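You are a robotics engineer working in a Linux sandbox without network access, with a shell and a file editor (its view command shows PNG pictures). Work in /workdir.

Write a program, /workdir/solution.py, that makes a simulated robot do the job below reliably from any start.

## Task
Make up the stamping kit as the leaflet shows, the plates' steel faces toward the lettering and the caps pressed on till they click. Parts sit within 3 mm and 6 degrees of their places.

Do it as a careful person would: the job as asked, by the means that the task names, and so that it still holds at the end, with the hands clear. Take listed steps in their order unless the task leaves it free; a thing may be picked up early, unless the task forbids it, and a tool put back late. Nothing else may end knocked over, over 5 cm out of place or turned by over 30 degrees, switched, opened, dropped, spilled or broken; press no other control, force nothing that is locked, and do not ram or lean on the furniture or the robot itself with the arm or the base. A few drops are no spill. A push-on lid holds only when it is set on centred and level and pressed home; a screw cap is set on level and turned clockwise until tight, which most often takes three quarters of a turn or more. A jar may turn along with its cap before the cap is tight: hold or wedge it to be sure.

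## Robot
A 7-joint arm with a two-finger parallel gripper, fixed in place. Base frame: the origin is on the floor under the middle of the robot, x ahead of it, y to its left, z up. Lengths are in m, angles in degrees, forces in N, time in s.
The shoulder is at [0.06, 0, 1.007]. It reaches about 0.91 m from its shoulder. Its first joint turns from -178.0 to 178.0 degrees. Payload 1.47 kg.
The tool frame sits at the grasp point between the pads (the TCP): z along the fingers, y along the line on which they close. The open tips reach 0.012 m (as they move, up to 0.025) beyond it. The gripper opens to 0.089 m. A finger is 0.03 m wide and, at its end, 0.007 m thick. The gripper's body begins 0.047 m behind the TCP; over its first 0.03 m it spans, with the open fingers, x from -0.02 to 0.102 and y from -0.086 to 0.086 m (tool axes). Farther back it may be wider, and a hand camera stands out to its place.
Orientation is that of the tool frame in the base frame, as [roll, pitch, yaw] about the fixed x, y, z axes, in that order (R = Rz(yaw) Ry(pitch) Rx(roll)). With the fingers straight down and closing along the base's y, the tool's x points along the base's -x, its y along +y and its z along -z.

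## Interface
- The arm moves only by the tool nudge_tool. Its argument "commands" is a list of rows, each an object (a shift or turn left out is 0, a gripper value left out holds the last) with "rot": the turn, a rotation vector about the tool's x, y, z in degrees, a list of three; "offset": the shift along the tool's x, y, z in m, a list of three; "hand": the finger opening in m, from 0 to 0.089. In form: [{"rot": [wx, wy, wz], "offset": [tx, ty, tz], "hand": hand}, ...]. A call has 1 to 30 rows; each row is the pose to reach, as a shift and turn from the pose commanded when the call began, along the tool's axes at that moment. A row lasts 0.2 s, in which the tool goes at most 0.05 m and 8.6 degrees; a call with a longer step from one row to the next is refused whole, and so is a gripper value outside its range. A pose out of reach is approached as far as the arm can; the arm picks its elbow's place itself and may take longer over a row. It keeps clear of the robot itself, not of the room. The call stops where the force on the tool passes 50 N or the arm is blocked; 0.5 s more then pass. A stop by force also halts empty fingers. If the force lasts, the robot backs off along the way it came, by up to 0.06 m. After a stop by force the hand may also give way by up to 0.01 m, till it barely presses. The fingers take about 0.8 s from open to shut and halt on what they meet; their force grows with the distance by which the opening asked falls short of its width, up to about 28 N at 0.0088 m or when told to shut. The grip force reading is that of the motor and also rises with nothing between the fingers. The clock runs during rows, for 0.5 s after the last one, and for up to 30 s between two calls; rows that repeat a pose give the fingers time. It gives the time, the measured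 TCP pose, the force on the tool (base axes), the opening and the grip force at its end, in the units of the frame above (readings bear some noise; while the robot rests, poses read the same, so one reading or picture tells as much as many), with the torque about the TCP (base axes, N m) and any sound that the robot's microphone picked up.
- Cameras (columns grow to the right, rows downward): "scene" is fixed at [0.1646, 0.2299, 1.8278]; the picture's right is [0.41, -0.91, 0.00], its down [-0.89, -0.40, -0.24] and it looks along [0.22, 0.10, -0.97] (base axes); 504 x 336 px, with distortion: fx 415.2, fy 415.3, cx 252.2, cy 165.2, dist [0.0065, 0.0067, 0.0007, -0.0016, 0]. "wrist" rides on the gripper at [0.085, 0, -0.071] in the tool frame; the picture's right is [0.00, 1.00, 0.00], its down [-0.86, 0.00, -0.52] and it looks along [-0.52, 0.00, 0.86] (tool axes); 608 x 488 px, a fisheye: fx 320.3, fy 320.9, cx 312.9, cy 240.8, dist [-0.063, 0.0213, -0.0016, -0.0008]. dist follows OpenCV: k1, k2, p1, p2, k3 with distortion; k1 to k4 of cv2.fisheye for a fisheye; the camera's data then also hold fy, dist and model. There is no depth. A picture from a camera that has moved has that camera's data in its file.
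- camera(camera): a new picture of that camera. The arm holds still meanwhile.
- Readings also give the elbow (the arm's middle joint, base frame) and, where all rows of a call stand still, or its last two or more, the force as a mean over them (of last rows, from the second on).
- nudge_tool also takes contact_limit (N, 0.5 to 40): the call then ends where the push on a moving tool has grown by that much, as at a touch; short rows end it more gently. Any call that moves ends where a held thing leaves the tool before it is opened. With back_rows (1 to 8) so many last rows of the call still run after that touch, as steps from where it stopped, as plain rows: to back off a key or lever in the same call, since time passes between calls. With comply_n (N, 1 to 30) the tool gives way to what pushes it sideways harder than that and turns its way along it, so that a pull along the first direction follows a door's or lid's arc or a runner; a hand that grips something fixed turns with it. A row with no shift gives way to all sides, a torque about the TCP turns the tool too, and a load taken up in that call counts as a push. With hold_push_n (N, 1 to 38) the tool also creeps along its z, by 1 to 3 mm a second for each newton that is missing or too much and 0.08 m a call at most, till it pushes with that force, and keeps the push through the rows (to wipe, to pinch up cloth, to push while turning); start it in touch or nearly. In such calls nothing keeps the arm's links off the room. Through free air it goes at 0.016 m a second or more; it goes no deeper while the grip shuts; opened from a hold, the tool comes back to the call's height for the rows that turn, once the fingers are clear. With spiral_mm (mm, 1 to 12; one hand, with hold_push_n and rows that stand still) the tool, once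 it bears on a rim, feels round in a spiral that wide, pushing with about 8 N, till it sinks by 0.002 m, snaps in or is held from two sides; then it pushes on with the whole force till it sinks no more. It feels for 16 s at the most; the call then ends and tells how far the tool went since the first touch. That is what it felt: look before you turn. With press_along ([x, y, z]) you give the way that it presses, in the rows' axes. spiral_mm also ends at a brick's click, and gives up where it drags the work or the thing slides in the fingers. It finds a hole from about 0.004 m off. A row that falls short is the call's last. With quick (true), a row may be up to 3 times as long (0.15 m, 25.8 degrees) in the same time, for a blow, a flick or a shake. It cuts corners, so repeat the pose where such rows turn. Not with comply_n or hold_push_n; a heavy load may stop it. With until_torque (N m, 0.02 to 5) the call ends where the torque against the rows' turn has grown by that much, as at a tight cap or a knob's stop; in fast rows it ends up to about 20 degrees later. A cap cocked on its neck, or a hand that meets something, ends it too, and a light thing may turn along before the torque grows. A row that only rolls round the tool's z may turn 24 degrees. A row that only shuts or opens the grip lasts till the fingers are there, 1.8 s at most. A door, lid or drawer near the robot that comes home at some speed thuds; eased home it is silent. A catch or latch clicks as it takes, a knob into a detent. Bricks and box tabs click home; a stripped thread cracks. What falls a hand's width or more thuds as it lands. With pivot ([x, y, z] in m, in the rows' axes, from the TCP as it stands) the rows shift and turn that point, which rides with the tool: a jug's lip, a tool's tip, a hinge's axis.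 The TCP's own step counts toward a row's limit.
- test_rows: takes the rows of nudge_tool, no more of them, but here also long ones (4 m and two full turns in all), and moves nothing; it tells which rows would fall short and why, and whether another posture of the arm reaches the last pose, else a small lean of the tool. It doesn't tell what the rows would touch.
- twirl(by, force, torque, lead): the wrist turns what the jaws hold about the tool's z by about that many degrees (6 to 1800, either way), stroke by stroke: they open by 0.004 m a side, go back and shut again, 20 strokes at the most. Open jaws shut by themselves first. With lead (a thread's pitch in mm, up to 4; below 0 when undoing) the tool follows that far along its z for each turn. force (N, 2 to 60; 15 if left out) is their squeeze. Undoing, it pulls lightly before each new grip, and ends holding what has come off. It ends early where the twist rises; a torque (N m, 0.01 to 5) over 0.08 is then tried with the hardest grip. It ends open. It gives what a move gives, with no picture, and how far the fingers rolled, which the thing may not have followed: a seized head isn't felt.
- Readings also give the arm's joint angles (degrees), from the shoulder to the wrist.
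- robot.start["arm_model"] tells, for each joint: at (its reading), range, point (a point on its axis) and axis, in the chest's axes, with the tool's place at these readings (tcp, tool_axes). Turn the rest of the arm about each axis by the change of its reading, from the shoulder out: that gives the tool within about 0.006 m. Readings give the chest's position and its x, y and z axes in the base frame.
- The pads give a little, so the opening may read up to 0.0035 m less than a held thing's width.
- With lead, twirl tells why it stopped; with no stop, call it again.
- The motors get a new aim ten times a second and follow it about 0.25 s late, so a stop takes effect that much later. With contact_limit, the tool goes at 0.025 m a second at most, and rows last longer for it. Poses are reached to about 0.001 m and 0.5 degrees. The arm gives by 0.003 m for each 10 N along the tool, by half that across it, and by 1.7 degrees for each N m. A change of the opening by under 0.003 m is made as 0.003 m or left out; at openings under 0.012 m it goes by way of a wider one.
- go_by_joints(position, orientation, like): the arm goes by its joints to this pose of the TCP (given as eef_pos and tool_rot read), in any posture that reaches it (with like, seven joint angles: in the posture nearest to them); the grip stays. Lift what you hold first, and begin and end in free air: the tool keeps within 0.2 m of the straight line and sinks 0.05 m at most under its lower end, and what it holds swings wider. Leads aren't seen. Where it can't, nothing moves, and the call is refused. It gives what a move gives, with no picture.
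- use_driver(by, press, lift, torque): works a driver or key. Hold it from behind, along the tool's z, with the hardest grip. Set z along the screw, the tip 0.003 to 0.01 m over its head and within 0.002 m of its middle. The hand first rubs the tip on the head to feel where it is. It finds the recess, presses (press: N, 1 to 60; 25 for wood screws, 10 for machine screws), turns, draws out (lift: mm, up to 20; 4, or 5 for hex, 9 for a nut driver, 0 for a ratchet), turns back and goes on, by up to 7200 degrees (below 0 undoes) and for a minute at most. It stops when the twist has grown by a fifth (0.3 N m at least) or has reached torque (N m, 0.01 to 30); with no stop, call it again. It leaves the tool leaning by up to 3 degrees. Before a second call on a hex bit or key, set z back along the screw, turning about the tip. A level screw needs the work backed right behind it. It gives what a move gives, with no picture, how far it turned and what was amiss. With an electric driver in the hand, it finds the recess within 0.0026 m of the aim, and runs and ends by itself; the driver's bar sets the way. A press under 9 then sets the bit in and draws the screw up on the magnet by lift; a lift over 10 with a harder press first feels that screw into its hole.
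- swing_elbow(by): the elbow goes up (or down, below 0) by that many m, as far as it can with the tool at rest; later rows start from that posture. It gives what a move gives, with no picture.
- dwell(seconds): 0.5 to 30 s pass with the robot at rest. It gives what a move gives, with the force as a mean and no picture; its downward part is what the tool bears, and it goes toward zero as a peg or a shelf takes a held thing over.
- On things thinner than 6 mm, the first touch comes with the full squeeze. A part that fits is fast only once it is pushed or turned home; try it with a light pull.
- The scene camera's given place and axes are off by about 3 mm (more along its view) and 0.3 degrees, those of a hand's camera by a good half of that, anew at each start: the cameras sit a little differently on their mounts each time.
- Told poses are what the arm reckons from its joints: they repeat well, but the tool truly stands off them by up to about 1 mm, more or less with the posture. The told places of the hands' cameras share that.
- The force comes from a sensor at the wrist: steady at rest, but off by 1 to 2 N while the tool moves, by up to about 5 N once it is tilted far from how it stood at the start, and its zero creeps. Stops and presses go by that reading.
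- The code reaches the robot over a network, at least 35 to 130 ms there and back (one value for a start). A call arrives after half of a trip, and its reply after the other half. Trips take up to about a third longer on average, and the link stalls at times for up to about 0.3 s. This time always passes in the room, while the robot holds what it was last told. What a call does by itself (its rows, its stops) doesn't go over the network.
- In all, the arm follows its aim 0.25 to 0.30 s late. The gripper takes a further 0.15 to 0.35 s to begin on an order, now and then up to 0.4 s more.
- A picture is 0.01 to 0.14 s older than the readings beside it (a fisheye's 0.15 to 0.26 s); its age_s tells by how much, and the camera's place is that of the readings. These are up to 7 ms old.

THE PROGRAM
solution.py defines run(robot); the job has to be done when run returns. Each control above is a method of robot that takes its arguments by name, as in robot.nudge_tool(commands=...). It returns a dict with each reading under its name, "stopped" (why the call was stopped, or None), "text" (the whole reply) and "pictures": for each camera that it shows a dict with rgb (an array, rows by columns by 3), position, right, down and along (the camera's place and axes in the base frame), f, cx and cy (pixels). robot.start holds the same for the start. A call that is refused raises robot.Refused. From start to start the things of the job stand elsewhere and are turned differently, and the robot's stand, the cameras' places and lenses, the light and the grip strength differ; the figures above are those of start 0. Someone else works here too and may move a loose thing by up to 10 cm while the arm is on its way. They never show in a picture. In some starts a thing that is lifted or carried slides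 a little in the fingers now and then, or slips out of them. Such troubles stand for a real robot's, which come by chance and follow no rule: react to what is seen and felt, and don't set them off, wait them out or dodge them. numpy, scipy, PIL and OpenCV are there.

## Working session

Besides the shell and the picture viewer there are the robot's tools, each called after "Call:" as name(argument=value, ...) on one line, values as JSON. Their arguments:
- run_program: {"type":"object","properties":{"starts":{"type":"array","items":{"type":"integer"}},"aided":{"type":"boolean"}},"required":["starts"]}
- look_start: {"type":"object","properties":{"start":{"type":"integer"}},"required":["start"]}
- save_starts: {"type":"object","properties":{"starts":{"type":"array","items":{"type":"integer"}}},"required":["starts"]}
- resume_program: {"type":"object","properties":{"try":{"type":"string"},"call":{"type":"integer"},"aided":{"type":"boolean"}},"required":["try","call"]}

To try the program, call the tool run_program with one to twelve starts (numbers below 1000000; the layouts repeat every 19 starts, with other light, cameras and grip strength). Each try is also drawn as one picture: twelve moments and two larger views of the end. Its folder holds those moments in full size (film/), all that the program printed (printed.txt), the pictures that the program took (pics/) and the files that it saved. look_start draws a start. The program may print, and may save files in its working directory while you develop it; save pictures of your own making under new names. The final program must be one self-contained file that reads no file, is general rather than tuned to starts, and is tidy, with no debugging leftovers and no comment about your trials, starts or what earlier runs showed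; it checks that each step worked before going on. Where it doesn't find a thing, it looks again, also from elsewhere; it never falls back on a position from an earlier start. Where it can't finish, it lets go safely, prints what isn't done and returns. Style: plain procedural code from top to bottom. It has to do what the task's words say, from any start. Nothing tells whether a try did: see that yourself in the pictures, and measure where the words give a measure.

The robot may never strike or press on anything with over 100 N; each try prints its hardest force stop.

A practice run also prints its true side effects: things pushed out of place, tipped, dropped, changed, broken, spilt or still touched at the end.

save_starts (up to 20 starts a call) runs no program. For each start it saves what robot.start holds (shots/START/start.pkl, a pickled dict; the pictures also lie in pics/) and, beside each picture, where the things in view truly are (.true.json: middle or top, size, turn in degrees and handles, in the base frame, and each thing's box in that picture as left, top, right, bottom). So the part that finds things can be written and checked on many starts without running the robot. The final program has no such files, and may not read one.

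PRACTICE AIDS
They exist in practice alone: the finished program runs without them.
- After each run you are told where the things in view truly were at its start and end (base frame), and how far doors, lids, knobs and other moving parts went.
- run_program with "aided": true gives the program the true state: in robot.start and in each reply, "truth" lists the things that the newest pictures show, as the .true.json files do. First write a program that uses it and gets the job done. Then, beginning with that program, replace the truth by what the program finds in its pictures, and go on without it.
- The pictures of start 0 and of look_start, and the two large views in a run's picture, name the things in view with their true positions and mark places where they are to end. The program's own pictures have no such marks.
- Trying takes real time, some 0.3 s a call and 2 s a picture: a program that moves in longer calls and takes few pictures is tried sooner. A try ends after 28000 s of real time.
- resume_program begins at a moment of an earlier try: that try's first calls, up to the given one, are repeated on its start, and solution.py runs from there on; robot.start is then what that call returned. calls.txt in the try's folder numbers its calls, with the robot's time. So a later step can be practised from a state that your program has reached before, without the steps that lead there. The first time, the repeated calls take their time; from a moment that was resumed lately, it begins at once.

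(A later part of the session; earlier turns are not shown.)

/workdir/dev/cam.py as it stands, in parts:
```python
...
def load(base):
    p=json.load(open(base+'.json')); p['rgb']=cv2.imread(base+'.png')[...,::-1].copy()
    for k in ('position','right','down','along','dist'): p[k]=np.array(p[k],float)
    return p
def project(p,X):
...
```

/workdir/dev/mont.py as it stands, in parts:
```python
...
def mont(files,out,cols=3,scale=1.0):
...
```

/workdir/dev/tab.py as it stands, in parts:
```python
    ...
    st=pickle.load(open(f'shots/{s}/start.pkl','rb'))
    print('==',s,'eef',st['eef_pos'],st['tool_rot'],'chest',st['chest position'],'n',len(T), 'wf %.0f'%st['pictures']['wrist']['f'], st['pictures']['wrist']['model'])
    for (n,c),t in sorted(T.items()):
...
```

Call:
run_program(starts=[21,22,23,24,25,28,29,30,31,32,34,37], aided=true)

```text
start 21: the program ran to its end; ended at 137 s after 70 calls; force stops 0; side effects: none; picture: runs/008_start21/film.png
truly, at the start (base frame, m): stamping caddy middle [0.453, 0.312, 0.755], turned 2.0 degrees; teal stamper barrel middle [0.723, 0.185, 0.768], turned -45.0 degrees; silicone head middle [0.593, 0.14, 0.761], turned -45.0 degrees; purple stamper barrel middle [0.827, 0.101, 0.757], turned 44.0 degrees; silicone head middle [0.605, 0.081, 0.761], turned 78.0 degrees; pink stamper barrel middle [0.666, 0.235, 0.768], turned 128.0 degrees; silicone head middle [0.677, 0.055, 0.761], turned -45.0 degrees; white mini polish middle [0.307, 0.458, 0.777], turned -133.0 degrees; gold mini polish middle [0.16, 0.407, 0.753], turned 132.0 degrees; red mini polish middle [0.412, 0.468, 0.753], turned 41.0 degrees; green mini polish middle [0.199, 0.501, 0.777], turned -45.0 degrees; blue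 backed plate middle [0.298, 0.567, 0.785], turned -45.0 degrees; yellow backed plate middle [0.346, 0.615, 0.785], turned -45.0 degrees; red backed plate middle [0.322, 0.591, 0.785], turned -45.0 degrees; plain scraper middle [0.274, 0.543, 0.773], turned -45.0 degrees; stamper cap middle [0.623, 0.186, 0.762], turned -124.0 degrees
truly, at the end (base frame, m): stamping caddy middle [0.453, 0.312, 0.755], turned 2.0 degrees; teal stamper barrel middle [0.723, 0.185, 0.768], turned -45.0 degrees; silicone head middle [0.593, 0.14, 0.761], turned -45.0 degrees; purple stamper barrel middle [0.827, 0.101, 0.757], turned 44.0 degrees; silicone head middle [0.605, 0.081, 0.761], turned 78.0 degrees; pink stamper barrel middle [0.666, 0.235, 0.768], turned 128.0 degrees; silicone head middle [0.677, 0.055, 0.761], turned -45.0 degrees; white mini polish middle [0.307, 0.458, 0.777], turned -133.0 degrees; gold mini polish middle [0.16, 0.407, 0.753], turned 132.0 degrees; red mini polish middle [0.412, 0.468, 0.753], turned 41.0 degrees; green mini polish middle [0.199, 0.501, 0.777], turned -45.0 degrees; blue backed plate middle [0.298, 0.567, 0.785], turned -45.0 degrees; yellow backed plate middle [0.346, 0.615, 0.785], turned -45.0 degrees; red backed plate middle [0.322, 0.591, 0.785], turned -45.0 degrees; plain scraper middle [0.274, 0.543, 0.773], turned -45.0 degrees; stamper cap middle [0.623, 0.186, 0.762], turned -124.0 degrees

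start 22: the program ran to its end; ended at 137 s after 70 calls; force stops 0; side effects: none; picture: runs/008_start22/film.png
truly, at the start (base frame, m): stamping caddy middle [0.448, -0.115, 0.755], turned 32.0 degrees; teal stamper barrel middle [0.56, -0.389, 0.768], turned -49.0 degrees; silicone head middle [0.418, -0.32, 0.761], turned -90.0 degrees; purple stamper barrel middle [0.578, -0.471, 0.768], turned 86.0 degrees; silicone head middle [0.386, -0.39, 0.761], turned 107.0 degrees; pink stamper barrel middle [0.542, -0.32, 0.768], turned -90.0 degrees; silicone head middle [0.383, -0.449, 0.761], turned -94.0 degrees; white mini polish middle [0.489, 0.047, 0.753], turned 3.0 degrees; gold mini polish middle [0.372, 0.272, 0.777], turned 105.0 degrees; red mini polish middle [0.412, 0.15, 0.777], turned 86.0 degrees; green mini polish middle [0.403, 0.21, 0.777], turned -87.0 degrees; blue backed plate middle [0.521, 0.194, 0.785], turned -87.0 degrees; yellow backed plate middle [0.589, 0.198, 0.785], turned -87.0 degrees; red backed plate middle [0.555, 0.196, 0.785], turned -87.0 degrees; plain scraper middle [0.488, 0.192, 0.773], turned -87.0 degrees; stamper cap middle [0.48, -0.32, 0.762], turned -90.0 degrees
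truly, at the end (base frame, m): stamping caddy middle [0.448, -0.115, 0.755], turned 32.0 degrees; teal stamper barrel middle [0.56, -0.389, 0.768], turned -49.0 degrees; silicone head middle [0.418, -0.32, 0.761], turned -90.0 degrees; purple stamper barrel middle [0.578, -0.471, 0.768], turned 86.0 degrees; silicone head middle [0.386, -0.39, 0.761], turned 107.0 degrees; pink stamper barrel middle [0.542, -0.32, 0.768], turned -90.0 degrees; silicone head middle [0.383, -0.449, 0.761], turned -94.0 degrees; white mini polish middle [0.489, 0.047, 0.753], turned 3.0 degrees; gold mini polish middle [0.372, 0.272, 0.777], turned 105.0 degrees; red mini polish middle [0.412, 0.15, 0.777], turned 86.0 degrees; green mini polish middle [0.403, 0.21, 0.777], turned -87.0 degrees; blue backed plate middle [0.521, 0.194, 0.785], turned -87.0 degrees; yellow backed plate middle [0.589, 0.198, 0.785], turned -87.0 degrees; red backed plate middle [0.555, 0.196, 0.785], turned -87.0 degrees; plain scraper middle [0.488, 0.192, 0.773], turned -87.0 degrees; stamper cap middle [0.48, -0.32, 0.762], turned -90.0 degrees

start 23: the program ran to its end; ended at 144 s after 69 calls; force stops 0; side effects: none; picture: runs/008_start23/film.png
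truly, at the start (base frame, m): stamping caddy middle [0.549, 0.215, 0.755], turned -44.0 degrees; teal stamper barrel middle [0.793, 0.044, 0.768], turned -45.0 degrees; silicone head middle [0.62, 0.046, 0.753], turned -132.0 degrees; purple stamper barrel middle [0.844, -0.019, 0.768], turned 71.0 degrees; silicone head middle [0.706, -0.044, 0.761], turned -45.0 degrees; pink stamper barrel middle [0.735, 0.107, 0.768], turned -131.0 degrees; silicone head middle [0.75, -0.106, 0.761], turned 63.0 degrees; white mini polish middle [0.36, 0.333, 0.777], turned -105.0 degrees; gold mini polish middle [0.271, 0.214, 0.753], turned 130.0 degrees; red mini polish middle [0.335, 0.294, 0.777], turned -45.0 degrees; green mini polish middle [0.27, 0.359, 0.777], turned -45.0 degrees; blue backed plate middle [0.369, 0.426, 0.785], turned -45.0 degrees; yellow backed plate middle [0.417, 0.474, 0.785], turned -45.0 degrees; red backed plate middle [0.393, 0.45, 0.785], turned -45.0 degrees; plain scraper middle [0.345, 0.402, 0.773], turned -45.0 degrees; stamper cap middle [0.672, 0.067, 0.76], turned 64.0 degrees
truly, at the end (base frame, m): stamping caddy middle [0.549, 0.215, 0.755], turned -44.0 degrees; teal stamper barrel middle [0.793, 0.044, 0.768], turned -45.0 degrees; silicone head middle [0.62, 0.046, 0.753], turned -132.0 degrees; purple stamper barrel middle [0.844, -0.019, 0.768], turned 71.0 degrees; silicone head middle [0.706, -0.044, 0.761], turned -45.0 degrees; pink stamper barrel middle [0.735, 0.107, 0.768], turned -131.0 degrees; silicone head middle [0.75, -0.106, 0.761], turned 63.0 degrees; white mini polish middle [0.36, 0.333, 0.777], turned -105.0 degrees; gold mini polish middle [0.271, 0.214, 0.753], turned 130.0 degrees; blue backed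 plate middle [0.369, 0.426, 0.785], turned -45.0 degrees; yellow backed plate middle [0.417, 0.474, 0.785], turned -45.0 degrees; red backed plate middle [0.393, 0.45, 0.785], turned -45.0 degrees; plain scraper middle [0.345, 0.402, 0.773], turned -45.0 degrees; stamper cap middle [0.672, 0.067, 0.76], turned 64.0 degrees; stamper cap middle [0.637, -0.047, 0.759], turned 139.0 degrees; stamper cap middle [0.815, -0.082, 0.76], turned 51.0 degrees

start 24: the program ran to its end; ended at 135 s after 70 calls; force stops 0; side effects: none; picture: runs/008_start24/film.png
truly, at the start (base frame, m): stamping caddy middle [0.462, 0.325, 0.755], turned -126.0 degrees; teal stamper barrel middle [0.758, 0.15, 0.768], turned -45.0 degrees; silicone head middle [0.584, 0.033, 0.753], turned -130.0 degrees; purple stamper barrel middle [0.862, 0.1, 0.764], turned -32.0 degrees; silicone head middle [0.668, 0.038, 0.761], turned -79.0 degrees; pink stamper barrel middle [0.715, 0.223, 0.768], turned -134.0 degrees; silicone head middle [0.713, 0.02, 0.761], turned -45.0 degrees; white mini polish middle [0.282, 0.422, 0.777], turned -43.0 degrees; gold mini polish middle [0.187, 0.483, 0.777], turned 163.0 degrees; red mini polish middle [0.321, 0.458, 0.777], turned 47.0 degrees; green mini polish middle [0.249, 0.454, 0.777], turned -43.0 degrees; blue backed plate middle [0.345, 0.523, 0.785], turned -43.0 degrees; yellow backed plate middle [0.392, 0.573, 0.785], turned -43.0 degrees; red backed plate middle [0.368, 0.548, 0.785], turned -43.0 degrees; plain scraper middle [0.322, 0.499, 0.773], turned -43.0 degrees; stamper cap middle [0.644, 0.155, 0.762], turned 48.0 degrees
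truly, at the end (base frame, m): stamping caddy middle [0.462, 0.325, 0.755], turned -126.0 degrees; teal stamper barrel middle [0.758, 0.15, 0.768], turned -45.0 degrees; silicone head middle [0.584, 0.033, 0.753], turned -130.0 degrees; purple stamper barrel middle [0.862, 0.1, 0.764], turned -32.0 degrees; silicone head middle [0.668, 0.038, 0.761], turned -79.0 degrees; pink stamper barrel middle [0.715, 0.223, 0.768], turned -134.0 degrees; silicone head middle [0.713, 0.02, 0.761], turned -45.0 degrees; white mini polish middle [0.282, 0.422, 0.777], turned -43.0 degrees; gold mini polish middle [0.187, 0.483, 0.777], turned 163.0 degrees; red mini polish middle [0.321, 0.458, 0.777], turned 47.0 degrees; green mini polish middle [0.249, 0.454, 0.777], turned -43.0 degrees; blue backed plate middle [0.345, 0.523, 0.785], turned -43.0 degrees; yellow backed plate middle [0.392, 0.573, 0.785], turned -43.0 degrees; red backed plate middle [0.368, 0.548, 0.785], turned -43.0 degrees; plain scraper middle [0.322, 0.499, 0.773], turned -43.0 degrees; stamper cap middle [0.644, 0.155, 0.762], turned 48.0 degrees

start 25: the program ran to its end; ended at 142 s after 71 calls; force stops 0; side effects: none; picture: runs/008_start25/film.png
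truly, at the start (base frame, m): stamping caddy middle [0.407, -0.14, 0.755], turned 117.0 degrees; teal stamper barrel middle [0.512, -0.424, 0.768], turned -94.0 degrees; silicone head middle [0.301, -0.386, 0.753], turned -81.0 degrees; purple stamper barrel middle [0.51, -0.479, 0.768], turned 97.0 degrees; silicone head middle [0.368, -0.43, 0.761], turned -90.0 degrees; pink stamper barrel middle [0.492, -0.37, 0.768], turned -90.0 degrees; silicone head middle [0.375, -0.496, 0.761], turned -128.0 degrees; white mini polish middle [0.322, 0.087, 0.777], turned -111.0 degrees; gold mini polish middle [0.249, 0.22, 0.754], turned -88.0 degrees; red mini polish middle [0.39, 0.081, 0.777], turned 11.0 degrees; green mini polish middle [0.345, 0.163, 0.777], turned -90.0 degrees; blue backed plate middle [0.462, 0.14, 0.785], turned -90.0 degrees; yellow backed plate middle [0.53, 0.14, 0.785], turned -90.0 degrees; red backed plate middle [0.496, 0.14, 0.785], turned -90.0 degrees; plain scraper middle [0.428, 0.14, 0.773], turned -90.0 degrees; stamper cap middle [0.432, -0.359, 0.762], turned 77.0 degrees
truly, at the end (base frame, m): stamping caddy middle [0.407, -0.14, 0.755], turned 117.0 degrees; teal stamper barrel middle [0.512, -0.424, 0.768], turned -94.0 degrees; silicone head middle [0.301, -0.386, 0.753], turned -81.0 degrees; purple stamper barrel middle [0.51, -0.479, 0.768], turned 97.0 degrees; silicone head middle [0.368, -0.43, 0.761], turned -90.0 degrees; pink stamper barrel middle [0.492, -0.37, 0.768], turned -90.0 degrees; silicone head middle [0.375, -0.496, 0.761], turned -128.0 degrees; white mini polish middle [0.322, 0.087, 0.777], turned -111.0 degrees; gold mini polish middle [0.249, 0.22, 0.754], turned -88.0 degrees; red mini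 polish middle [0.39, 0.081, 0.777], turned 11.0 degrees; green mini polish middle [0.345, 0.163, 0.777], turned -90.0 degrees; blue backed plate middle [0.462, 0.14, 0.785], turned -90.0 degrees; yellow backed plate middle [0.53, 0.14, 0.785], turned -90.0 degrees; red backed plate middle [0.496, 0.14, 0.785], turned -90.0 degrees; plain scraper middle [0.428, 0.14, 0.773], turned -90.0 degrees; stamper cap middle [0.432, -0.359, 0.762], turned 77.0 degrees

start 28: the program ran to its end; ended at 138 s after 72 calls; force stops 0; side effects: none; picture: runs/008_start28/film.png
truly, at the start (base frame, m): stamping caddy middle [0.45, 0.264, 0.755], turned 34.0 degrees; teal stamper barrel middle [0.687, 0.15, 0.768], turned -45.0 degrees; silicone head middle [0.495, 0.052, 0.753], turned 35.0 degrees; purple stamper barrel middle [0.73, 0.107, 0.768], turned -45.0 degrees; silicone head middle [0.565, 0.053, 0.761], turned 132.0 degrees; pink stamper barrel middle [0.645, 0.192, 0.768], turned -45.0 degrees; silicone head middle [0.626, 0.028, 0.761], turned -126.0 degrees; white mini polish middle [0.225, 0.466, 0.777], turned 137.0 degrees; gold mini polish middle [0.135, 0.533, 0.777], turned -106.0 degrees; red mini polish middle [0.32, 0.418, 0.769], turned -62.0 degrees; green mini polish middle [0.163, 0.478, 0.777], turned -39.0 degrees; blue backed plate middle [0.255, 0.554, 0.785], turned -39.0 degrees; yellow backed plate middle [0.298, 0.606, 0.785], turned -39.0 degrees; red backed plate middle [0.277, 0.58, 0.785], turned -39.0 degrees; plain scraper middle [0.234, 0.527, 0.773], turned -39.0 degrees; stamper cap middle [0.573, 0.156, 0.762], turned 44.0 degrees
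truly, at the end (base frame, m): stamping caddy middle [0.45, 0.264, 0.755], turned 34.0 degrees; teal stamper barrel middle [0.687, 0.15, 0.768], turned -45.0 degrees; silicone head middle [0.495, 0.052, 0.753], turned 35.0 degrees; purple stamper barrel middle [0.73, 0.107, 0.768], turned -45.0 degrees; silicone head middle [0.565, 0.053, 0.761], turned 132.0 degrees; pink stamper barrel middle [0.645, 0.192, 0.768], turned -45.0 degrees; silicone head middle [0.626, 0.028, 0.761], turned -126.0 degrees; white mini polish middle [0.225, 0.466, 0.777], turned 137.0 degrees; gold mini polish middle [0.135, 0.533, 0.777], turned -106.0 degrees; red mini polish middle [0.32, 0.418, 0.769], turned -62.0 degrees; green mini polish middle [0.163, 0.478, 0.777], turned -39.0 degrees; blue backed plate middle [0.255, 0.554, 0.785], turned -39.0 degrees; yellow backed plate middle [0.298, 0.606, 0.785], turned -39.0 degrees; red backed plate middle [0.277, 0.58, 0.785], turned -39.0 degrees; plain scraper middle [0.234, 0.527, 0.773], turned -39.0 degrees; stamper cap middle [0.573, 0.156, 0.762], turned 44.0 degrees

start 29: the program ran to its end; ended at 151 s after 70 calls; force stops 0; side effects: none; picture: runs/008_start29/film.png
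truly, at the start (base frame, m): stamping caddy middle [0.464, 0.334, 0.755], turned -135.0 degrees; teal stamper barrel middle [0.757, 0.163, 0.768], turned 128.0 degrees; silicone head middle [0.612, 0.117, 0.761], turned 177.0 degrees; purple stamper barrel middle [0.836, 0.099, 0.768], turned 82.0 degrees; silicone head middle [0.647, 0.069, 0.761], turned 85.0 degrees; pink stamper barrel middle [0.716, 0.192, 0.768], turned -45.0 degrees; silicone head middle [0.713, 0.02, 0.761], turned -45.0 degrees; white mini polish middle [0.267, 0.433, 0.777], turned -45.0 degrees; gold mini polish middle [0.217, 0.527, 0.777], turned -53.0 degrees; red mini polish middle [0.331, 0.341, 0.766], turned 70.0 degrees; green mini polish middle [0.235, 0.465, 0.777], turned -45.0 degrees; blue backed plate middle [0.334, 0.532, 0.785], turned -45.0 degrees; yellow backed plate middle [0.382, 0.58, 0.785], turned -45.0 degrees; red backed plate middle [0.358, 0.556, 0.785], turned -45.0 degrees; plain scraper middle [0.31, 0.508, 0.773], turned -45.0 degrees; stamper cap middle [0.672, 0.148, 0.762], turned -45.0 degrees
truly, at the end (base frame, m): stamping caddy middle [0.464, 0.334, 0.755], turned -135.0 degrees; teal stamper barrel middle [0.757, 0.163, 0.768], turned 128.0 degrees; silicone head middle [0.612, 0.117, 0.761], turned 177.0 degrees; purple stamper barrel middle [0.836, 0.099, 0.768], turned 82.0 degrees; silicone head middle [0.647, 0.069, 0.761], turned 85.0 degrees; pink stamper barrel middle [0.716, 0.192, 0.768], turned -45.0 degrees; silicone head middle [0.713, 0.02, 0.761], turned -45.0 degrees; white mini polish middle [0.267, 0.433, 0.777], turned -45.0 degrees; gold mini polish middle [0.217, 0.527, 0.777], turned -53.0 degrees; red mini polish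 middle [0.331, 0.341, 0.766], turned 70.0 degrees; green mini polish middle [0.235, 0.465, 0.777], turned -45.0 degrees; blue backed plate middle [0.334, 0.532, 0.785], turned -45.0 degrees; yellow backed plate middle [0.382, 0.58, 0.785], turned -45.0 degrees; red backed plate middle [0.358, 0.556, 0.785], turned -45.0 degrees; plain scraper middle [0.31, 0.508, 0.773], turned -45.0 degrees; stamper cap middle [0.672, 0.148, 0.762], turned -45.0 degrees

start 30: the program ran to its end; ended at 136 s after 71 calls; force stops 0; side effects: none; picture: runs/008_start30/film.png
truly, at the start (base frame, m): stamping caddy middle [0.465, -0.096, 0.755], turned -7.0 degrees; teal stamper barrel middle [0.542, -0.43, 0.768], turned -90.0 degrees; silicone head middle [0.415, -0.345, 0.761], turned -136.0 degrees; purple stamper barrel middle [0.57, -0.519, 0.768], turned -74.0 degrees; silicone head middle [0.333, -0.438, 0.753], turned 4.0 degrees; pink stamper barrel middle [0.553, -0.381, 0.768], turned 5.0 degrees; silicone head middle [0.418, -0.49, 0.761], turned -90.0 degrees; white mini polish middle [0.394, 0.057, 0.777], turned -39.0 degrees; gold mini polish middle [0.417, 0.207, 0.777], turned 139.0 degrees; red mini polish middle [0.497, 0.007, 0.754], turned -122.0 degrees; green mini polish middle [0.396, 0.149, 0.777], turned -80.0 degrees; blue backed plate middle [0.515, 0.146, 0.785], turned -80.0 degrees; yellow backed plate middle [0.582, 0.158, 0.785], turned -80.0 degrees; red backed plate middle [0.549, 0.152, 0.785], turned -80.0 degrees; plain scraper middle [0.482, 0.14, 0.773], turned -80.0 degrees; stamper cap middle [0.496, -0.337, 0.762], turned 99.0 degrees
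truly, at the end (base frame, m): stamping caddy middle [0.465, -0.096, 0.755], turned -7.0 degrees; teal stamper barrel middle [0.525, -0.482, 0.768], turned -91.0 degrees; silicone head middle [0.415, -0.345, 0.761], turned -136.0 degrees; purple stamper barrel middle [0.57, -0.519, 0.768], turned -74.0 degrees; silicone head middle [0.333, -0.438, 0.753], turned 4.0 degrees; pink stamper barrel middle [0.553, -0.381, 0.768], turned 5.0 degrees; silicone head middle [0.418, -0.49, 0.761], turned -90.0 degrees; white mini polish middle [0.394, 0.057, 0.777], turned -39.0 degrees; gold mini polish middle [0.417, 0.207, 0.777], turned 139.0 degrees; red mini polish middle [0.497, 0.007, 0.754], turned -122.0 degrees; green mini polish middle [0.396, 0.149, 0.777], turned -80.0 degrees; blue backed plate middle [0.515, 0.146, 0.785], turned -80.0 degrees; yellow backed plate middle [0.582, 0.158, 0.785], turned -80.0 degrees; red backed plate middle [0.549, 0.152, 0.785], turned -80.0 degrees; plain scraper middle [0.482, 0.14, 0.773], turned -80.0 degrees; stamper cap middle [0.496, -0.337, 0.762], turned 99.0 degrees

start 31: the program ran to its end; ended at 129 s after 63 calls; force stops 0; side effects: none; picture: runs/008_start31/film.png
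truly, at the start (base frame, m): stamping caddy middle [0.542, 0.182, 0.755], turned 141.0 degrees; teal stamper barrel middle [0.793, 0.044, 0.768], turned -45.0 degrees; silicone head middle [0.665, -0.098, 0.753], turned 141.0 degrees; purple stamper barrel middle [0.85, 0.017, 0.768], turned 118.0 degrees; silicone head middle [0.706, -0.044, 0.761], turned -45.0 degrees; pink stamper barrel middle [0.721, 0.066, 0.768], turned 22.0 degrees; silicone head middle [0.729, -0.114, 0.761], turned -40.0 degrees; white mini polish middle [0.296, 0.31, 0.777], turned 34.0 degrees; gold mini polish middle [0.217, 0.39, 0.777], turned -60.0 degrees; red mini polish middle [0.456, 0.334, 0.769], turned -19.0 degrees; green mini polish middle [0.278, 0.358, 0.777], turned -43.0 degrees; blue backed plate middle [0.375, 0.428, 0.785], turned -43.0 degrees; yellow backed plate middle [0.421, 0.478, 0.785], turned -43.0 degrees; red backed plate middle [0.398, 0.453, 0.785], turned -43.0 degrees; plain scraper middle [0.351, 0.403, 0.773], turned -43.0 degrees; stamper cap middle [0.754, -0.001, 0.762], turned 79.0 degrees
truly, at the end (base frame, m): stamping caddy middle [0.542, 0.182, 0.755], turned 141.0 degrees; teal stamper barrel middle [0.793, 0.044, 0.768], turned -45.0 degrees; silicone head middle [0.665, -0.098, 0.753], turned 141.0 degrees; purple stamper barrel middle [0.85, 0.017, 0.768], turned 118.0 degrees; silicone head middle [0.706, -0.044, 0.761], turned -45.0 degrees; pink stamper barrel middle [0.721, 0.066, 0.768], turned 22.0 degrees; silicone head middle [0.729, -0.114, 0.761], turned -40.0 degrees; white mini polish middle [0.296, 0.31, 0.777], turned 34.0 degrees; gold mini polish middle [0.217, 0.39, 0.777], turned -60.0 degrees; red mini polish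 middle [0.456, 0.334, 0.769], turned -19.0 degrees; green mini polish middle [0.278, 0.358, 0.777], turned -43.0 degrees; blue backed plate middle [0.375, 0.428, 0.785], turned -43.0 degrees; yellow backed plate middle [0.421, 0.478, 0.785], turned -43.0 degrees; red backed plate middle [0.398, 0.453, 0.785], turned -43.0 degrees; plain scraper middle [0.351, 0.403, 0.773], turned -43.0 degrees; stamper cap middle [0.754, -0.001, 0.762], turned 79.0 degrees

start 32: the program ran to its end; ended at 136 s after 71 calls; force stops 0; side effects: none; picture: runs/008_start32/film.png
truly, at the start (base frame, m): stamping caddy middle [0.44, -0.195, 0.755], turned -90.0 degrees; teal stamper barrel middle [0.494, -0.484, 0.768], turned -93.0 degrees; silicone head middle [0.301, -0.491, 0.753], turned -88.0 degrees; purple stamper barrel middle [0.445, -0.389, 0.768], turned -38.0 degrees; silicone head middle [0.37, -0.476, 0.761], turned -93.0 degrees; pink stamper barrel middle [0.509, -0.397, 0.768], turned 123.0 degrees; silicone head middle [0.367, -0.536, 0.761], turned -93.0 degrees; white mini polish middle [0.347, -0.064, 0.753], turned 1.0 degrees; gold mini polish middle [0.444, 0.23, 0.754], turned -176.0 degrees; red mini polish middle [0.406, -0.031, 0.769], turned -170.0 degrees; green mini polish middle [0.345, 0.113, 0.777], turned -90.0 degrees; blue backed plate middle [0.462, 0.09, 0.785], turned -90.0 degrees; yellow backed plate middle [0.53, 0.09, 0.785], turned -90.0 degrees; red backed plate middle [0.496, 0.09, 0.785], turned -90.0 degrees; plain scraper middle [0.428, 0.09, 0.773], turned -90.0 degrees; stamper cap middle [0.35, -0.415, 0.762], turned -24.0 degrees
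truly, at the end (base frame, m): stamping caddy middle [0.44, -0.195, 0.755], turned -90.0 degrees; teal stamper barrel middle [0.494, -0.484, 0.768], turned -93.0 degrees; silicone head middle [0.301, -0.491, 0.753], turned -88.0 degrees; purple stamper barrel middle [0.445, -0.389, 0.768], turned -38.0 degrees; silicone head middle [0.37, -0.476, 0.761], turned -93.0 degrees; pink stamper barrel middle [0.509, -0.397, 0.768], turned 123.0 degrees; silicone head middle [0.367, -0.536, 0.761], turned -93.0 degrees; white mini polish middle [0.347, -0.064, 0.753], turned 1.0 degrees; gold mini polish middle [0.444, 0.23, 0.754], turned -176.0 degrees; red mini polish middle [0.406, -0.031, 0.769], turned -170.0 degrees; green mini polish middle [0.345, 0.113, 0.777], turned -90.0 degrees; blue backed plate middle [0.462, 0.09, 0.785], turned -90.0 degrees; yellow backed plate middle [0.53, 0.09, 0.785], turned -90.0 degrees; red backed plate middle [0.496, 0.09, 0.785], turned -90.0 degrees; plain scraper middle [0.428, 0.09, 0.773], turned -90.0 degrees; stamper cap middle [0.35, -0.415, 0.762], turned -24.0 degrees

start 34: the program ran to its end; ended at 141 s after 73 calls; force stops 0; side effects: none; picture: runs/008_start34/film.png
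truly, at the start (base frame, m): stamping caddy middle [0.455, 0.332, 0.755], turned 32.0 degrees; teal stamper barrel middle [0.534, 0.125, 0.764], turned -140.0 degrees; silicone head middle [0.593, 0.14, 0.761], turned -45.0 degrees; purple stamper barrel middle [0.741, 0.185, 0.768], turned -124.0 degrees; silicone head middle [0.628, 0.088, 0.761], turned -54.0 degrees; pink stamper barrel middle [0.68, 0.228, 0.768], turned -45.0 degrees; silicone head middle [0.665, 0.029, 0.761], turned -169.0 degrees; white mini polish middle [0.302, 0.374, 0.753], turned -127.0 degrees; gold mini polish middle [0.192, 0.566, 0.777], turned -113.0 degrees; red mini polish middle [0.328, 0.481, 0.777], turned 28.0 degrees; green mini polish middle [0.194, 0.499, 0.777], turned -44.0 degrees; blue backed plate middle [0.291, 0.568, 0.785], turned -44.0 degrees; yellow backed plate middle [0.338, 0.617, 0.785], turned -44.0 degrees; red backed plate middle [0.315, 0.592, 0.785], turned -44.0 degrees; plain scraper middle [0.268, 0.543, 0.773], turned -44.0 degrees; stamper cap middle [0.636, 0.184, 0.762], turned -45.0 degrees
truly, at the end (base frame, m): stamping caddy middle [0.455, 0.332, 0.755], turned 32.0 degrees; teal stamper barrel middle [0.534, 0.125, 0.764], turned -140.0 degrees; silicone head middle [0.593, 0.14, 0.761], turned -45.0 degrees; purple stamper barrel middle [0.741, 0.185, 0.768], turned -124.0 degrees; silicone head middle [0.628, 0.088, 0.761], turned -54.0 degrees; pink stamper barrel middle [0.68, 0.228, 0.768], turned -45.0 degrees; silicone head middle [0.665, 0.029, 0.761], turned -169.0 degrees; white mini polish middle [0.302, 0.374, 0.753], turned -127.0 degrees; gold mini polish middle [0.192, 0.566, 0.777], turned -113.0 degrees; red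 mini polish middle [0.328, 0.481, 0.777], turned 28.0 degrees; green mini polish middle [0.194, 0.499, 0.777], turned -44.0 degrees; blue backed plate middle [0.291, 0.568, 0.785], turned -44.0 degrees; yellow backed plate middle [0.338, 0.617, 0.785], turned -44.0 degrees; red backed plate middle [0.315, 0.592, 0.785], turned -44.0 degrees; plain scraper middle [0.268, 0.543, 0.773], turned -44.0 degrees; stamper cap middle [0.636, 0.184, 0.762], turned -45.0 degrees

start 37: the program ran to its end; ended at 143 s after 73 calls; force stops 0; side effects: none; picture: runs/008_start37/film.png
truly, at the start (base frame, m): stamping caddy middle [0.555, 0.35, 0.755], turned -45.0 degrees; teal stamper barrel middle [0.793, 0.185, 0.768], turned -45.0 degrees; silicone head middle [0.661, 0.22, 0.756], turned 155.0 degrees; purple stamper barrel middle [0.882, 0.122, 0.765], turned -108.0 degrees; silicone head middle [0.706, 0.098, 0.761], turned -45.0 degrees; pink stamper barrel middle [0.654, 0.115, 0.768], turned -35.0 degrees; silicone head middle [0.748, 0.055, 0.761], turned -45.0 degrees; white mini polish middle [0.479, 0.517, 0.771], turned -125.0 degrees; gold mini polish middle [0.21, 0.529, 0.777], turned 64.0 degrees; red mini polish middle [0.337, 0.499, 0.777], turned -171.0 degrees; green mini polish middle [0.267, 0.502, 0.777], turned -46.0 degrees; blue backed plate middle [0.367, 0.567, 0.785], turned -46.0 degrees; yellow backed plate middle [0.416, 0.614, 0.785], turned -46.0 degrees; red backed plate middle [0.391, 0.591, 0.785], turned -46.0 degrees; plain scraper middle [0.343, 0.543, 0.773], turned -46.0 degrees; stamper cap middle [0.684, 0.048, 0.759], turned -123.0 degrees
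truly, at the end (base frame, m): stamping caddy middle [0.555, 0.35, 0.755], turned -45.0 degrees; teal stamper barrel middle [0.793, 0.185, 0.768], turned -45.0 degrees; silicone head middle [0.661, 0.22, 0.756], turned 155.0 degrees; purple stamper barrel middle [0.882, 0.122, 0.765], turned -108.0 degrees; silicone head middle [0.706, 0.098, 0.761], turned -45.0 degrees; pink stamper barrel middle [0.654, 0.115, 0.768], turned -35.0 degrees; silicone head middle [0.748, 0.055, 0.761], turned -45.0 degrees; white mini polish middle [0.479, 0.517, 0.771], turned -125.0 degrees; gold mini polish middle [0.21, 0.529, 0.777], turned 64.0 degrees; red mini polish middle [0.337, 0.499, 0.777], turned -171.0 degrees; green mini polish middle [0.267, 0.502, 0.777], turned -46.0 degrees; blue backed plate middle [0.367, 0.567, 0.785], turned -46.0 degrees; yellow backed plate middle [0.416, 0.614, 0.785], turned -46.0 degrees; red backed plate middle [0.391, 0.591, 0.785], turned -46.0 degrees; plain scraper middle [0.343, 0.543, 0.773], turned -46.0 degrees; stamper cap middle [0.684, 0.048, 0.759], turned -123.0 degrees
```

```bash
cd /workdir
cat > dev/data.py <<'E'
import pickle,glob,re,numpy as np
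def runs(pat='runs/00[78]_*'):
    for d in sorted(glob.glob('/workdir/'+pat),key=lambda d:int(d.split('start')[1])):
        L=pickle.load(open(d+'/log.pkl','rb'))
        yield int(d.split('start')[1]),L[:-2],L[-2][1]
E
python3 - <<'E'
import sys; sys.path.insert(0,'dev')
from data import *; from cam import *; import mont
ims=[]
for s,L,T in runs():
    for tag,r in L:
        if tag.startswith('silicone'):
            t=[t for t in T if str(t['centre']) in tag][0]
            if t['tilt']>10 or (s in (21,22,29) and len(ims)%2):
                p=r['pictures']['wrist']; u,v=project(p,t['centre']).astype(int)
                im=cv2.resize(p['rgb'][v-45:v+45,u-45:u+45,::-1],None,fx=3,fy=3,interpolation=cv2.INTER_CUBIC)
                cv2.putText(im,f"{s} t{t['tilt']}",(3,18),0,.6,(0,0,255),2); ims.append(im)
mont.mont(ims,'/tmp/a.png',7)
E
```

```text
(no output)
```

View /tmp/a.png

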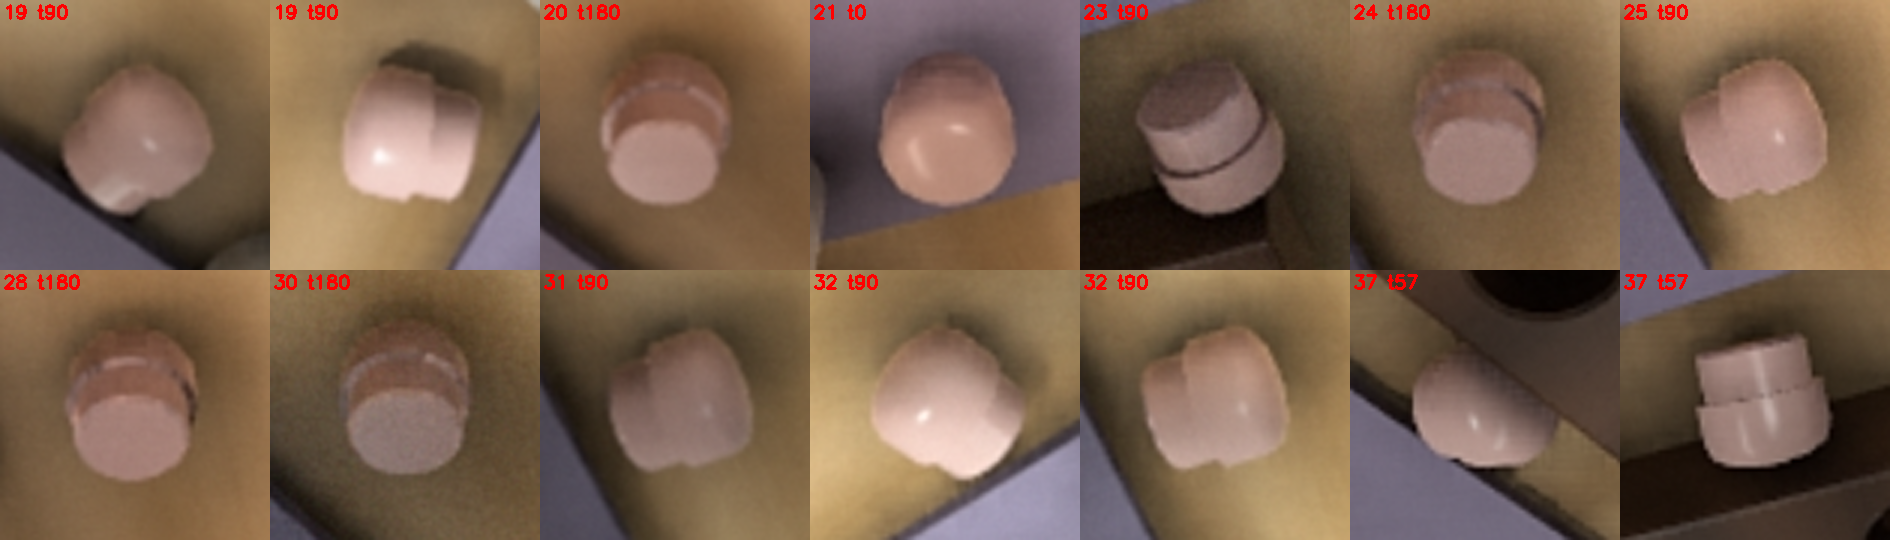

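```bash
cd /workdir; python3 - <<'E'
import sys; sys.path.insert(0,'dev')
from data import *; from cam import *; import mont
ims=[]
for s,L,T in runs():
    for tag,r in L:
        if '@' in tag and not tag.startswith('silicone'):
            t=[t for t in T if str(t['centre']) in tag][0]
            if (t['tilt']>10 and s in (19,20,21,23,24,32,37)):
                p=r['pictures']['wrist']; u,v=project(p,t['centre']).astype(int)
                im=cv2.resize(p['rgb'][v-60:v+60,u-60:u+60,::-1],None,fx=2.1,fy=2.1,interpolation=cv2.INTER_CUBIC)
                cv2.putText(im,f"{s} t{t['tilt']} y{t['yaw']}",(3,18),0,.6,(0,0,255),2); ims.append(im)
mont.mont(ims,'/tmp/a.png',8)
E
```

```text
(no output)
```

View /tmp/a.png

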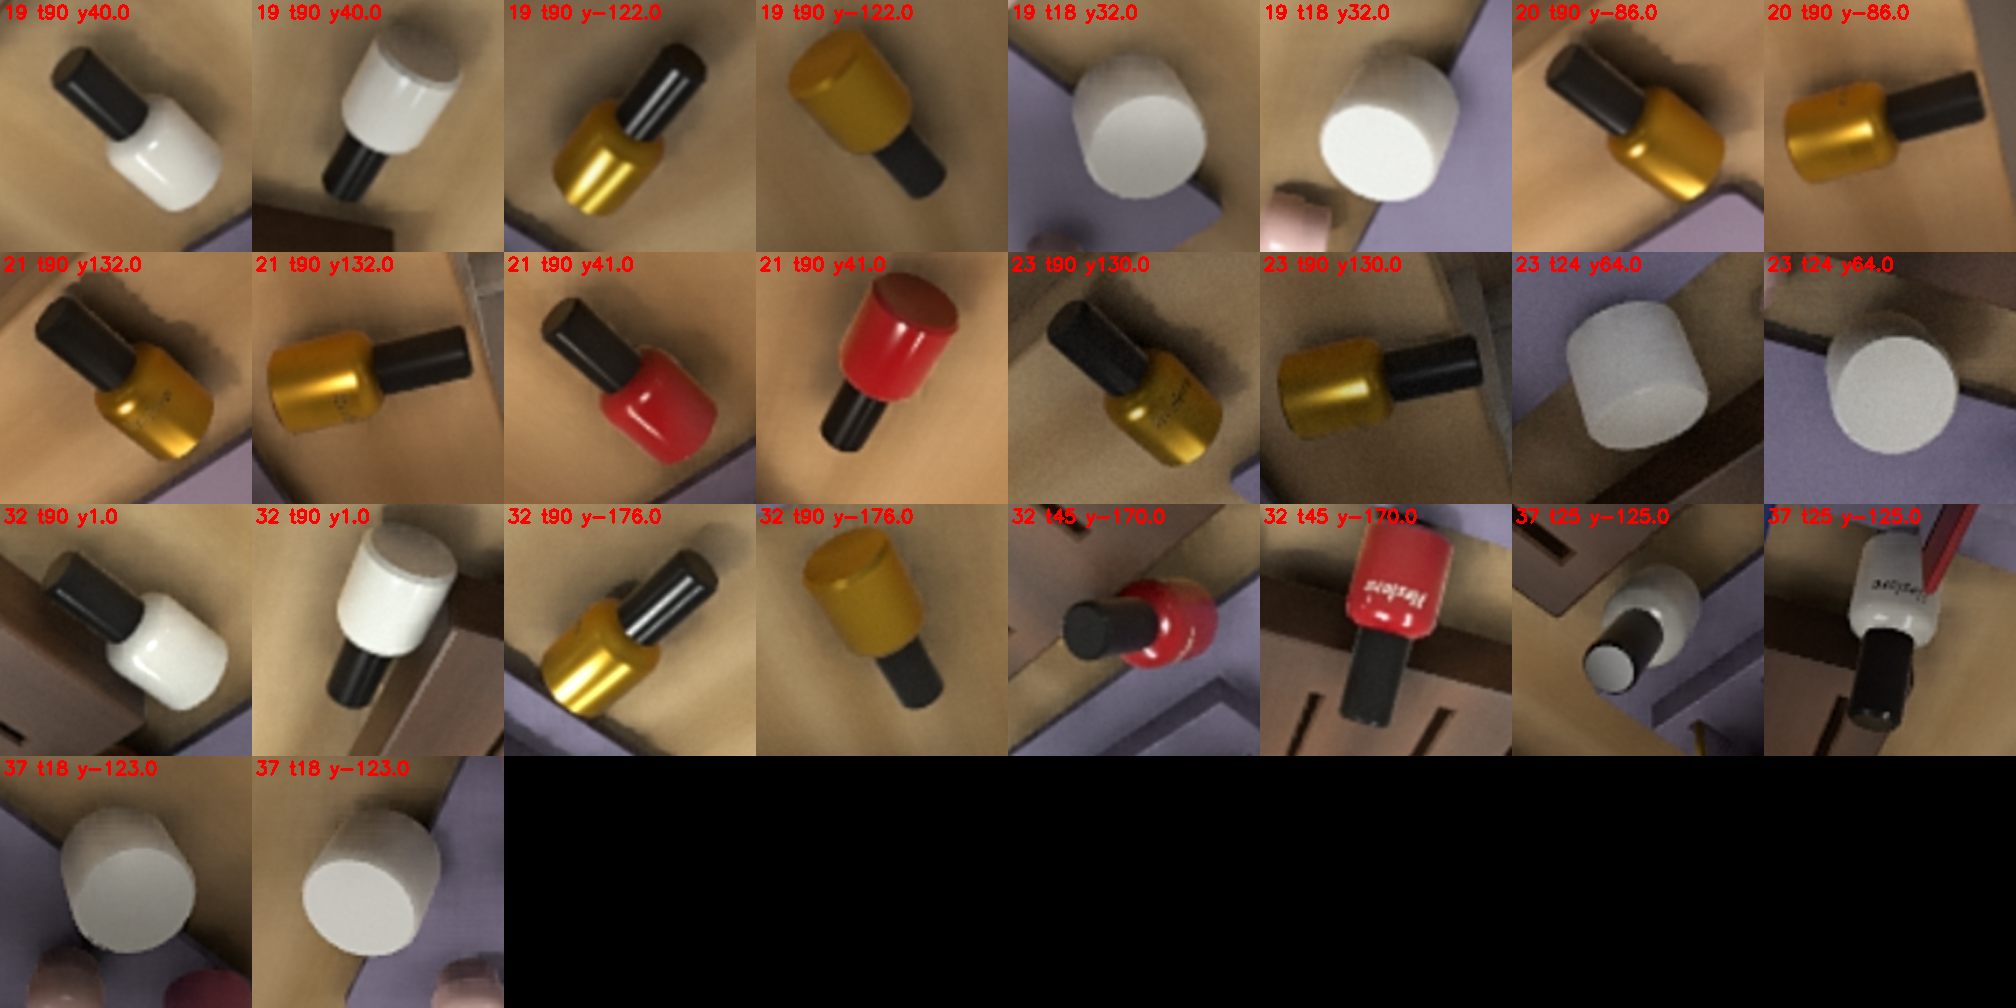

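```bash
cd /workdir; cat > dev/calib0.py <<'E'
import sys; sys.path.insert(0,'/workdir/dev')
from data import *
import cv2
from scipy.spatial.transform import Rotation as Rot
from scipy.optimize import least_squares
np.set_printoptions(suppress=True,linewidth=200,precision=2)
def proj(p,X,m):
    A=np.array([p['right'],p['down'],p['along']])
    d=(X-p['position'])@A.T-m[:3]; d=d@Rot.from_rotvec(m[3:]).as_matrix()
    x,y,z=d.T; k=p['dist']; r=np.hypot(x,y)+1e-12; t=np.arctan2(r,z); t2=t*t
    s=t*(1+t2*(k[0]+t2*(k[1]+t2*(k[2]+t2*k[3]))))/r
    return np.stack([p['cx']+p['f']*x*s,p['cy']+p['fy']*y*s],-1)
def model():
    P=[];N=[];I=[]
    a=np.arange(24)*2*np.pi/24; c=np.stack([np.cos(a),np.sin(a)],1); k=0
    for x,y,r in [(.024,.042,.0184),(.074,.042,.0184),(.124,.042,.0184),(.0045,-.042,.0148),(.0455,-.042,.0148),(.0865,-.042,.0148),(.1275,-.042,.0148)]:
        P.append([x,y]+r*c); N.append(c); I.append(np.full(24,k)); k+=1
    for x,y,l,w in [(-.075,.06,.064,.0025),(-.075,.028,.064,.0025),(-.075,-.004,.064,.0025),(-.09,-.047,.0415,.0018),(0,0,.152,.08)]:
        for s in (1,-1):
            t=np.linspace(-.9,.9,16); P.append(np.stack([x+l*t,0*t+y+s*w],1)); N.append(np.tile([0,s],(16,1))); I.append(np.full(16,k))
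            t=np.linspace(-.9,.9,10) if w>.01 else np.zeros(3); P.append(np.stack([0*t+x+s*l,y+t*w],1)); N.append(np.tile([s,0],(len(t),1))); I.append(np.full(len(t),k))
        k+=1
    z=lambda A:np.c_[np.vstack(A),np.zeros(len(np.vstack(A)))]
    return z(P),z(N),np.concatenate(I)
MP,MN,MI=model()
def place(th,P): return P@Rot.from_euler('z',th[3]).as_matrix().T+th[:3]
def search(p,th,m,reach):
    X=place(th,MP); u=proj(p,X,m); T=np.cross([0,0,1],MN); t=proj(p,place(th,MP+1e-4*T),m)-u; n0=proj(p,place(th,MP+1e-4*MN),m)-u
    t/=np.linalg.norm(t,axis=1,keepdims=True); n=np.c_[t[:,1],-t[:,0]]; n*=np.sign((n*n0).sum(1))[:,None]
    s=np.arange(-reach-1,reach+1.01,.5); prof=0
    for o in (-1,0,1):
        g=(u[:,None]+s[None,:,None]*n[:,None]+o*t[:,None]).astype(np.float32)
        prof=prof+cv2.remap(p['g'],g[...,0],g[...,1],cv2.INTER_LINEAR)/3
    G=prof[:,4:]-prof[:,:-4]; s=s[2:-2]
    k=np.clip(G.argmax(1),1,len(s)-2); i=np.arange(len(k)); a,b,c=G[i,k-1],G[i,k],G[i,k+1]
    off=s[k]+.5*np.clip(.5*(a-c)/np.minimum(a-2*b+c,-1e-6),-1,1)
    w=np.clip((b-4)/15,0,1)*((u[:,1]<400)&(u[:,1]>5)&(np.hypot(u[:,0]-313,u[:,1]-241)<300))
    w*=~((u[:,1]>280)&(abs(u[:,0]-313)>100))
    w*=(MI<11)
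    return u+off[:,None]*n,n,w
allres=[]
for s,L,T in runs():
    c=[t for t in T if t['name']=='stamping caddy'][0]
    V=[r['pictures']['wrist'] for tag,r in L if tag in('caddy',)]
    for p in V: p['g']=cv2.GaussianBlur(p['rgb'].astype(np.float32).mean(2),(0,0),.6)
    x=np.r_[c['centre'][:2],.77,np.radians(c['yaw']),np.zeros(6)]
    for reach in (6,4,3,2,2):
        E=[search(p,x[:4],x[4:],reach) for p in V]
        def res(x): return np.concatenate([w*((proj(p,place(x[:4],MP),x[4:])-q)*n).sum(1) for p,(q,n,w) in zip(V,E)]+[x[4:7]/.003*.3,x[7:]/.003*.3])
        x=least_squares(res,x,loss='cauchy',f_scale=reach/4,x_scale=[.001]*3+[.01]+[.001]*3+[.003]*3).x
    # per-view residual
    out=[]
    for p,(q,n,w) in zip(V,E):
        f=lambda d:w*((proj(p,place(x[:4]+d,MP),x[4:])-q)*n).sum(1)
        d=least_squares(f,np.zeros(4),loss='cauchy',f_scale=.5,x_scale=[.001]*3+[.01]).x; out.append(np.round(d[:3]*1000,1))
        X=place(x[:4]+d,MP); k=((proj(p,place(x[:4]+d,MP+1e-3*MN),x[4:])-proj(p,X,x[4:]))*n).sum(1)
        allres.append((-((proj(p,X,x[4:])-q)*n).sum(1)/k,w))
    print(s,'dpos',(x[:3]-[*c['centre'][:2],.77])*1000,'dyaw %.2f'%(np.degrees(x[3])-c['yaw']),'mount',x[4:7]*1000,np.degrees(x[7:]),'|',*out)
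R=np.array([a for a,w in allres]); W=np.array([w for a,w in allres])
for k in range(11):
    m=MI==k; A=np.tile(np.c_[MN[m,:2],np.ones(m.sum())] if k<7 else np.c_[MN[m,:2],abs(MN[m,:2])],(len(R),1)); w=W[:,m].ravel()
    print(k,least_squares(lambda d:w*(A@d-R[:,m].ravel()),np.zeros(A.shape[1]),loss='cauchy',f_scale=.3).x)
E
python3 dev/calib0.py
```

```text
19 dpos [-0.33 -0.94  1.2 ] dyaw -1.12 mount [ 0.09  0.12 -5.79] [-0.23 -0.19  0.59] | [ 0.1 -0.1  0.3] [-0.2  0.1 -0.3] [0.1 0.4 0.4] [-0.5 -0.7  0.1]
20 dpos [ 0.31 -0.   -2.98] dyaw -3.43 mount [ 9.64  1.24 -0.29] [-0.21 -1.64  3.38] | [ 0.2 -0.   0.2] [-0.  -0.4 -0.5] [-0.  -0.1  0.3] [-0.1  0.2 -0.5]
21 dpos [ 0.02 -0.57 -2.27] dyaw -0.53 mount [3.88 0.95 1.38] [ 0.09 -0.58  0.75] | [ 0.5 -0.2  0.3] [-0.6  0.1 -0.7] [0.2 0.5 0.2] [-0.4 -0.1  0.6]
22 dpos [-0.08 -0.25 -3.72] dyaw -0.02 mount [-0.72 -2.32  2.96] [-0.16 -0.03  0.12] | [ 0.1  0.3 -0.3] [ 0.2  0.1 -0.1] [-0.1  0.2  1.1] [-0.5  0.2  0.6]
23 dpos [ 0.17 -0.07 -0.53] dyaw -0.10 mount [ 2.45 -0.91 -0.17] [-0.2  -0.34  0.27] | [-0.2  0.1  0.1] [ 0.6 -0.3  0.6] [-0.1 -0.4 -0.2] [-0.3  0.5 -0.3]
24 dpos [ 0.04 -0.22 -6.51] dyaw -0.22 mount [1.47 0.38 4.72] [0.03 0.03 0.36] | [-0.6 -0.8  0.4] [0.5 0.4 0. ] [-0.  -0.1 -0.2] [ 0.3 -0.1 -0.3]
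25 dpos [-0.02 -1.2  -1.43] dyaw -2.05 mount [ 3.3   1.77 -3.76] [ 0.1  -0.83  2.01] | [-0.  -0.2  0.3] [ 0.  -0.1 -0.8] [-0.3 -0.  -0.5] [-0.   0.3  0.4]
28 dpos [ 0.41 -0.89  4.18] dyaw 0.78 mount [-0.14  1.98 -7.72] [-0.31  0.13 -0.12] | [ 0.6 -0.6  0.1] [-0.5  0.  -0.5] [0.1 0.6 0.4] [-0.6 -0.2  1.2]
29 dpos [ 1.61  0.35 -0.72] dyaw -2.33 mount [3.88 1.93 2.88] [ 0.06 -0.68  2.23] | [-0.4 -0.   0. ] [ 0.4  0.4 -0.1] [ 0.2 -0.1 -0.6] [-0.2 -0.3  0. ]
30 dpos [0.18 0.15 0.47] dyaw -0.37 mount [ 2.    0.55 -2.16] [-0.15 -0.08  0.32] | [-0.1  0.2 -0.3] [ 0.1  0.2 -0.5] [ 0.4 -0.1 -0.4] [-0.7  0.3  1. ]
31 dpos [ 0.47 -0.62 -2.2 ] dyaw -0.51 mount [ 2.24  0.16 -0.83] [-0.24 -0.87  0.62] | [-0.8  0.6 -0. ] [ 0.1  0.1 -0.3] [ 0.2 -0.   0.2] [-0.2 -0.1  0.5]
32 dpos [-0.31  0.47 -1.3 ] dyaw 0.12 mount [-0.3  -0.64  2.11] [-0.23  0.05 -0.23] | [-0.2  0.1  0.4] [ 0.1 -0.3 -0.3] [-0.4 -0.  -0.2] [0.2 0.4 0. ]
34 dpos [ 0.93  0.23 -4.38] dyaw -1.83 mount [ 2.95 -2.12  4.6 ] [ 0.04 -0.38  1.73] | [ 0.8  0.5 -0.2] [-0.2 -0.1 -0.2] [-0.1  0.   0.4] [-0.3  0.   0.2]
37 dpos [ 0.99 -0.73  1.41] dyaw -5.10 mount [10.49  2.9  -4.77] [ 0.03 -2.03  4.65] | [1.  1.6 0.5] [ 0.1 -0.1  0. ] [ 0.1 -0.2 -0.1] [-0.4  0.1  0.1]
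0 [ 0.13  0.04 -0.1 ]
1 [ 0.27  0.11 -0.16]
2 [ 0.28  0.2  -0.18]
3 [-0.21 -0.15  0.06]
4 [-0.13 -0.02  0.06]
5 [-0.09  0.04 -0.01]
6 [-0.06  0.06 -0.06]
7 [-0.07  0.03  0.09 -0.  ]
8 [-0.13 -0.1   0.18  0.14]
9 [-0.02 -0.28  0.06  0.01]
10 [-0.1   0.44  0.15  0.17]
```

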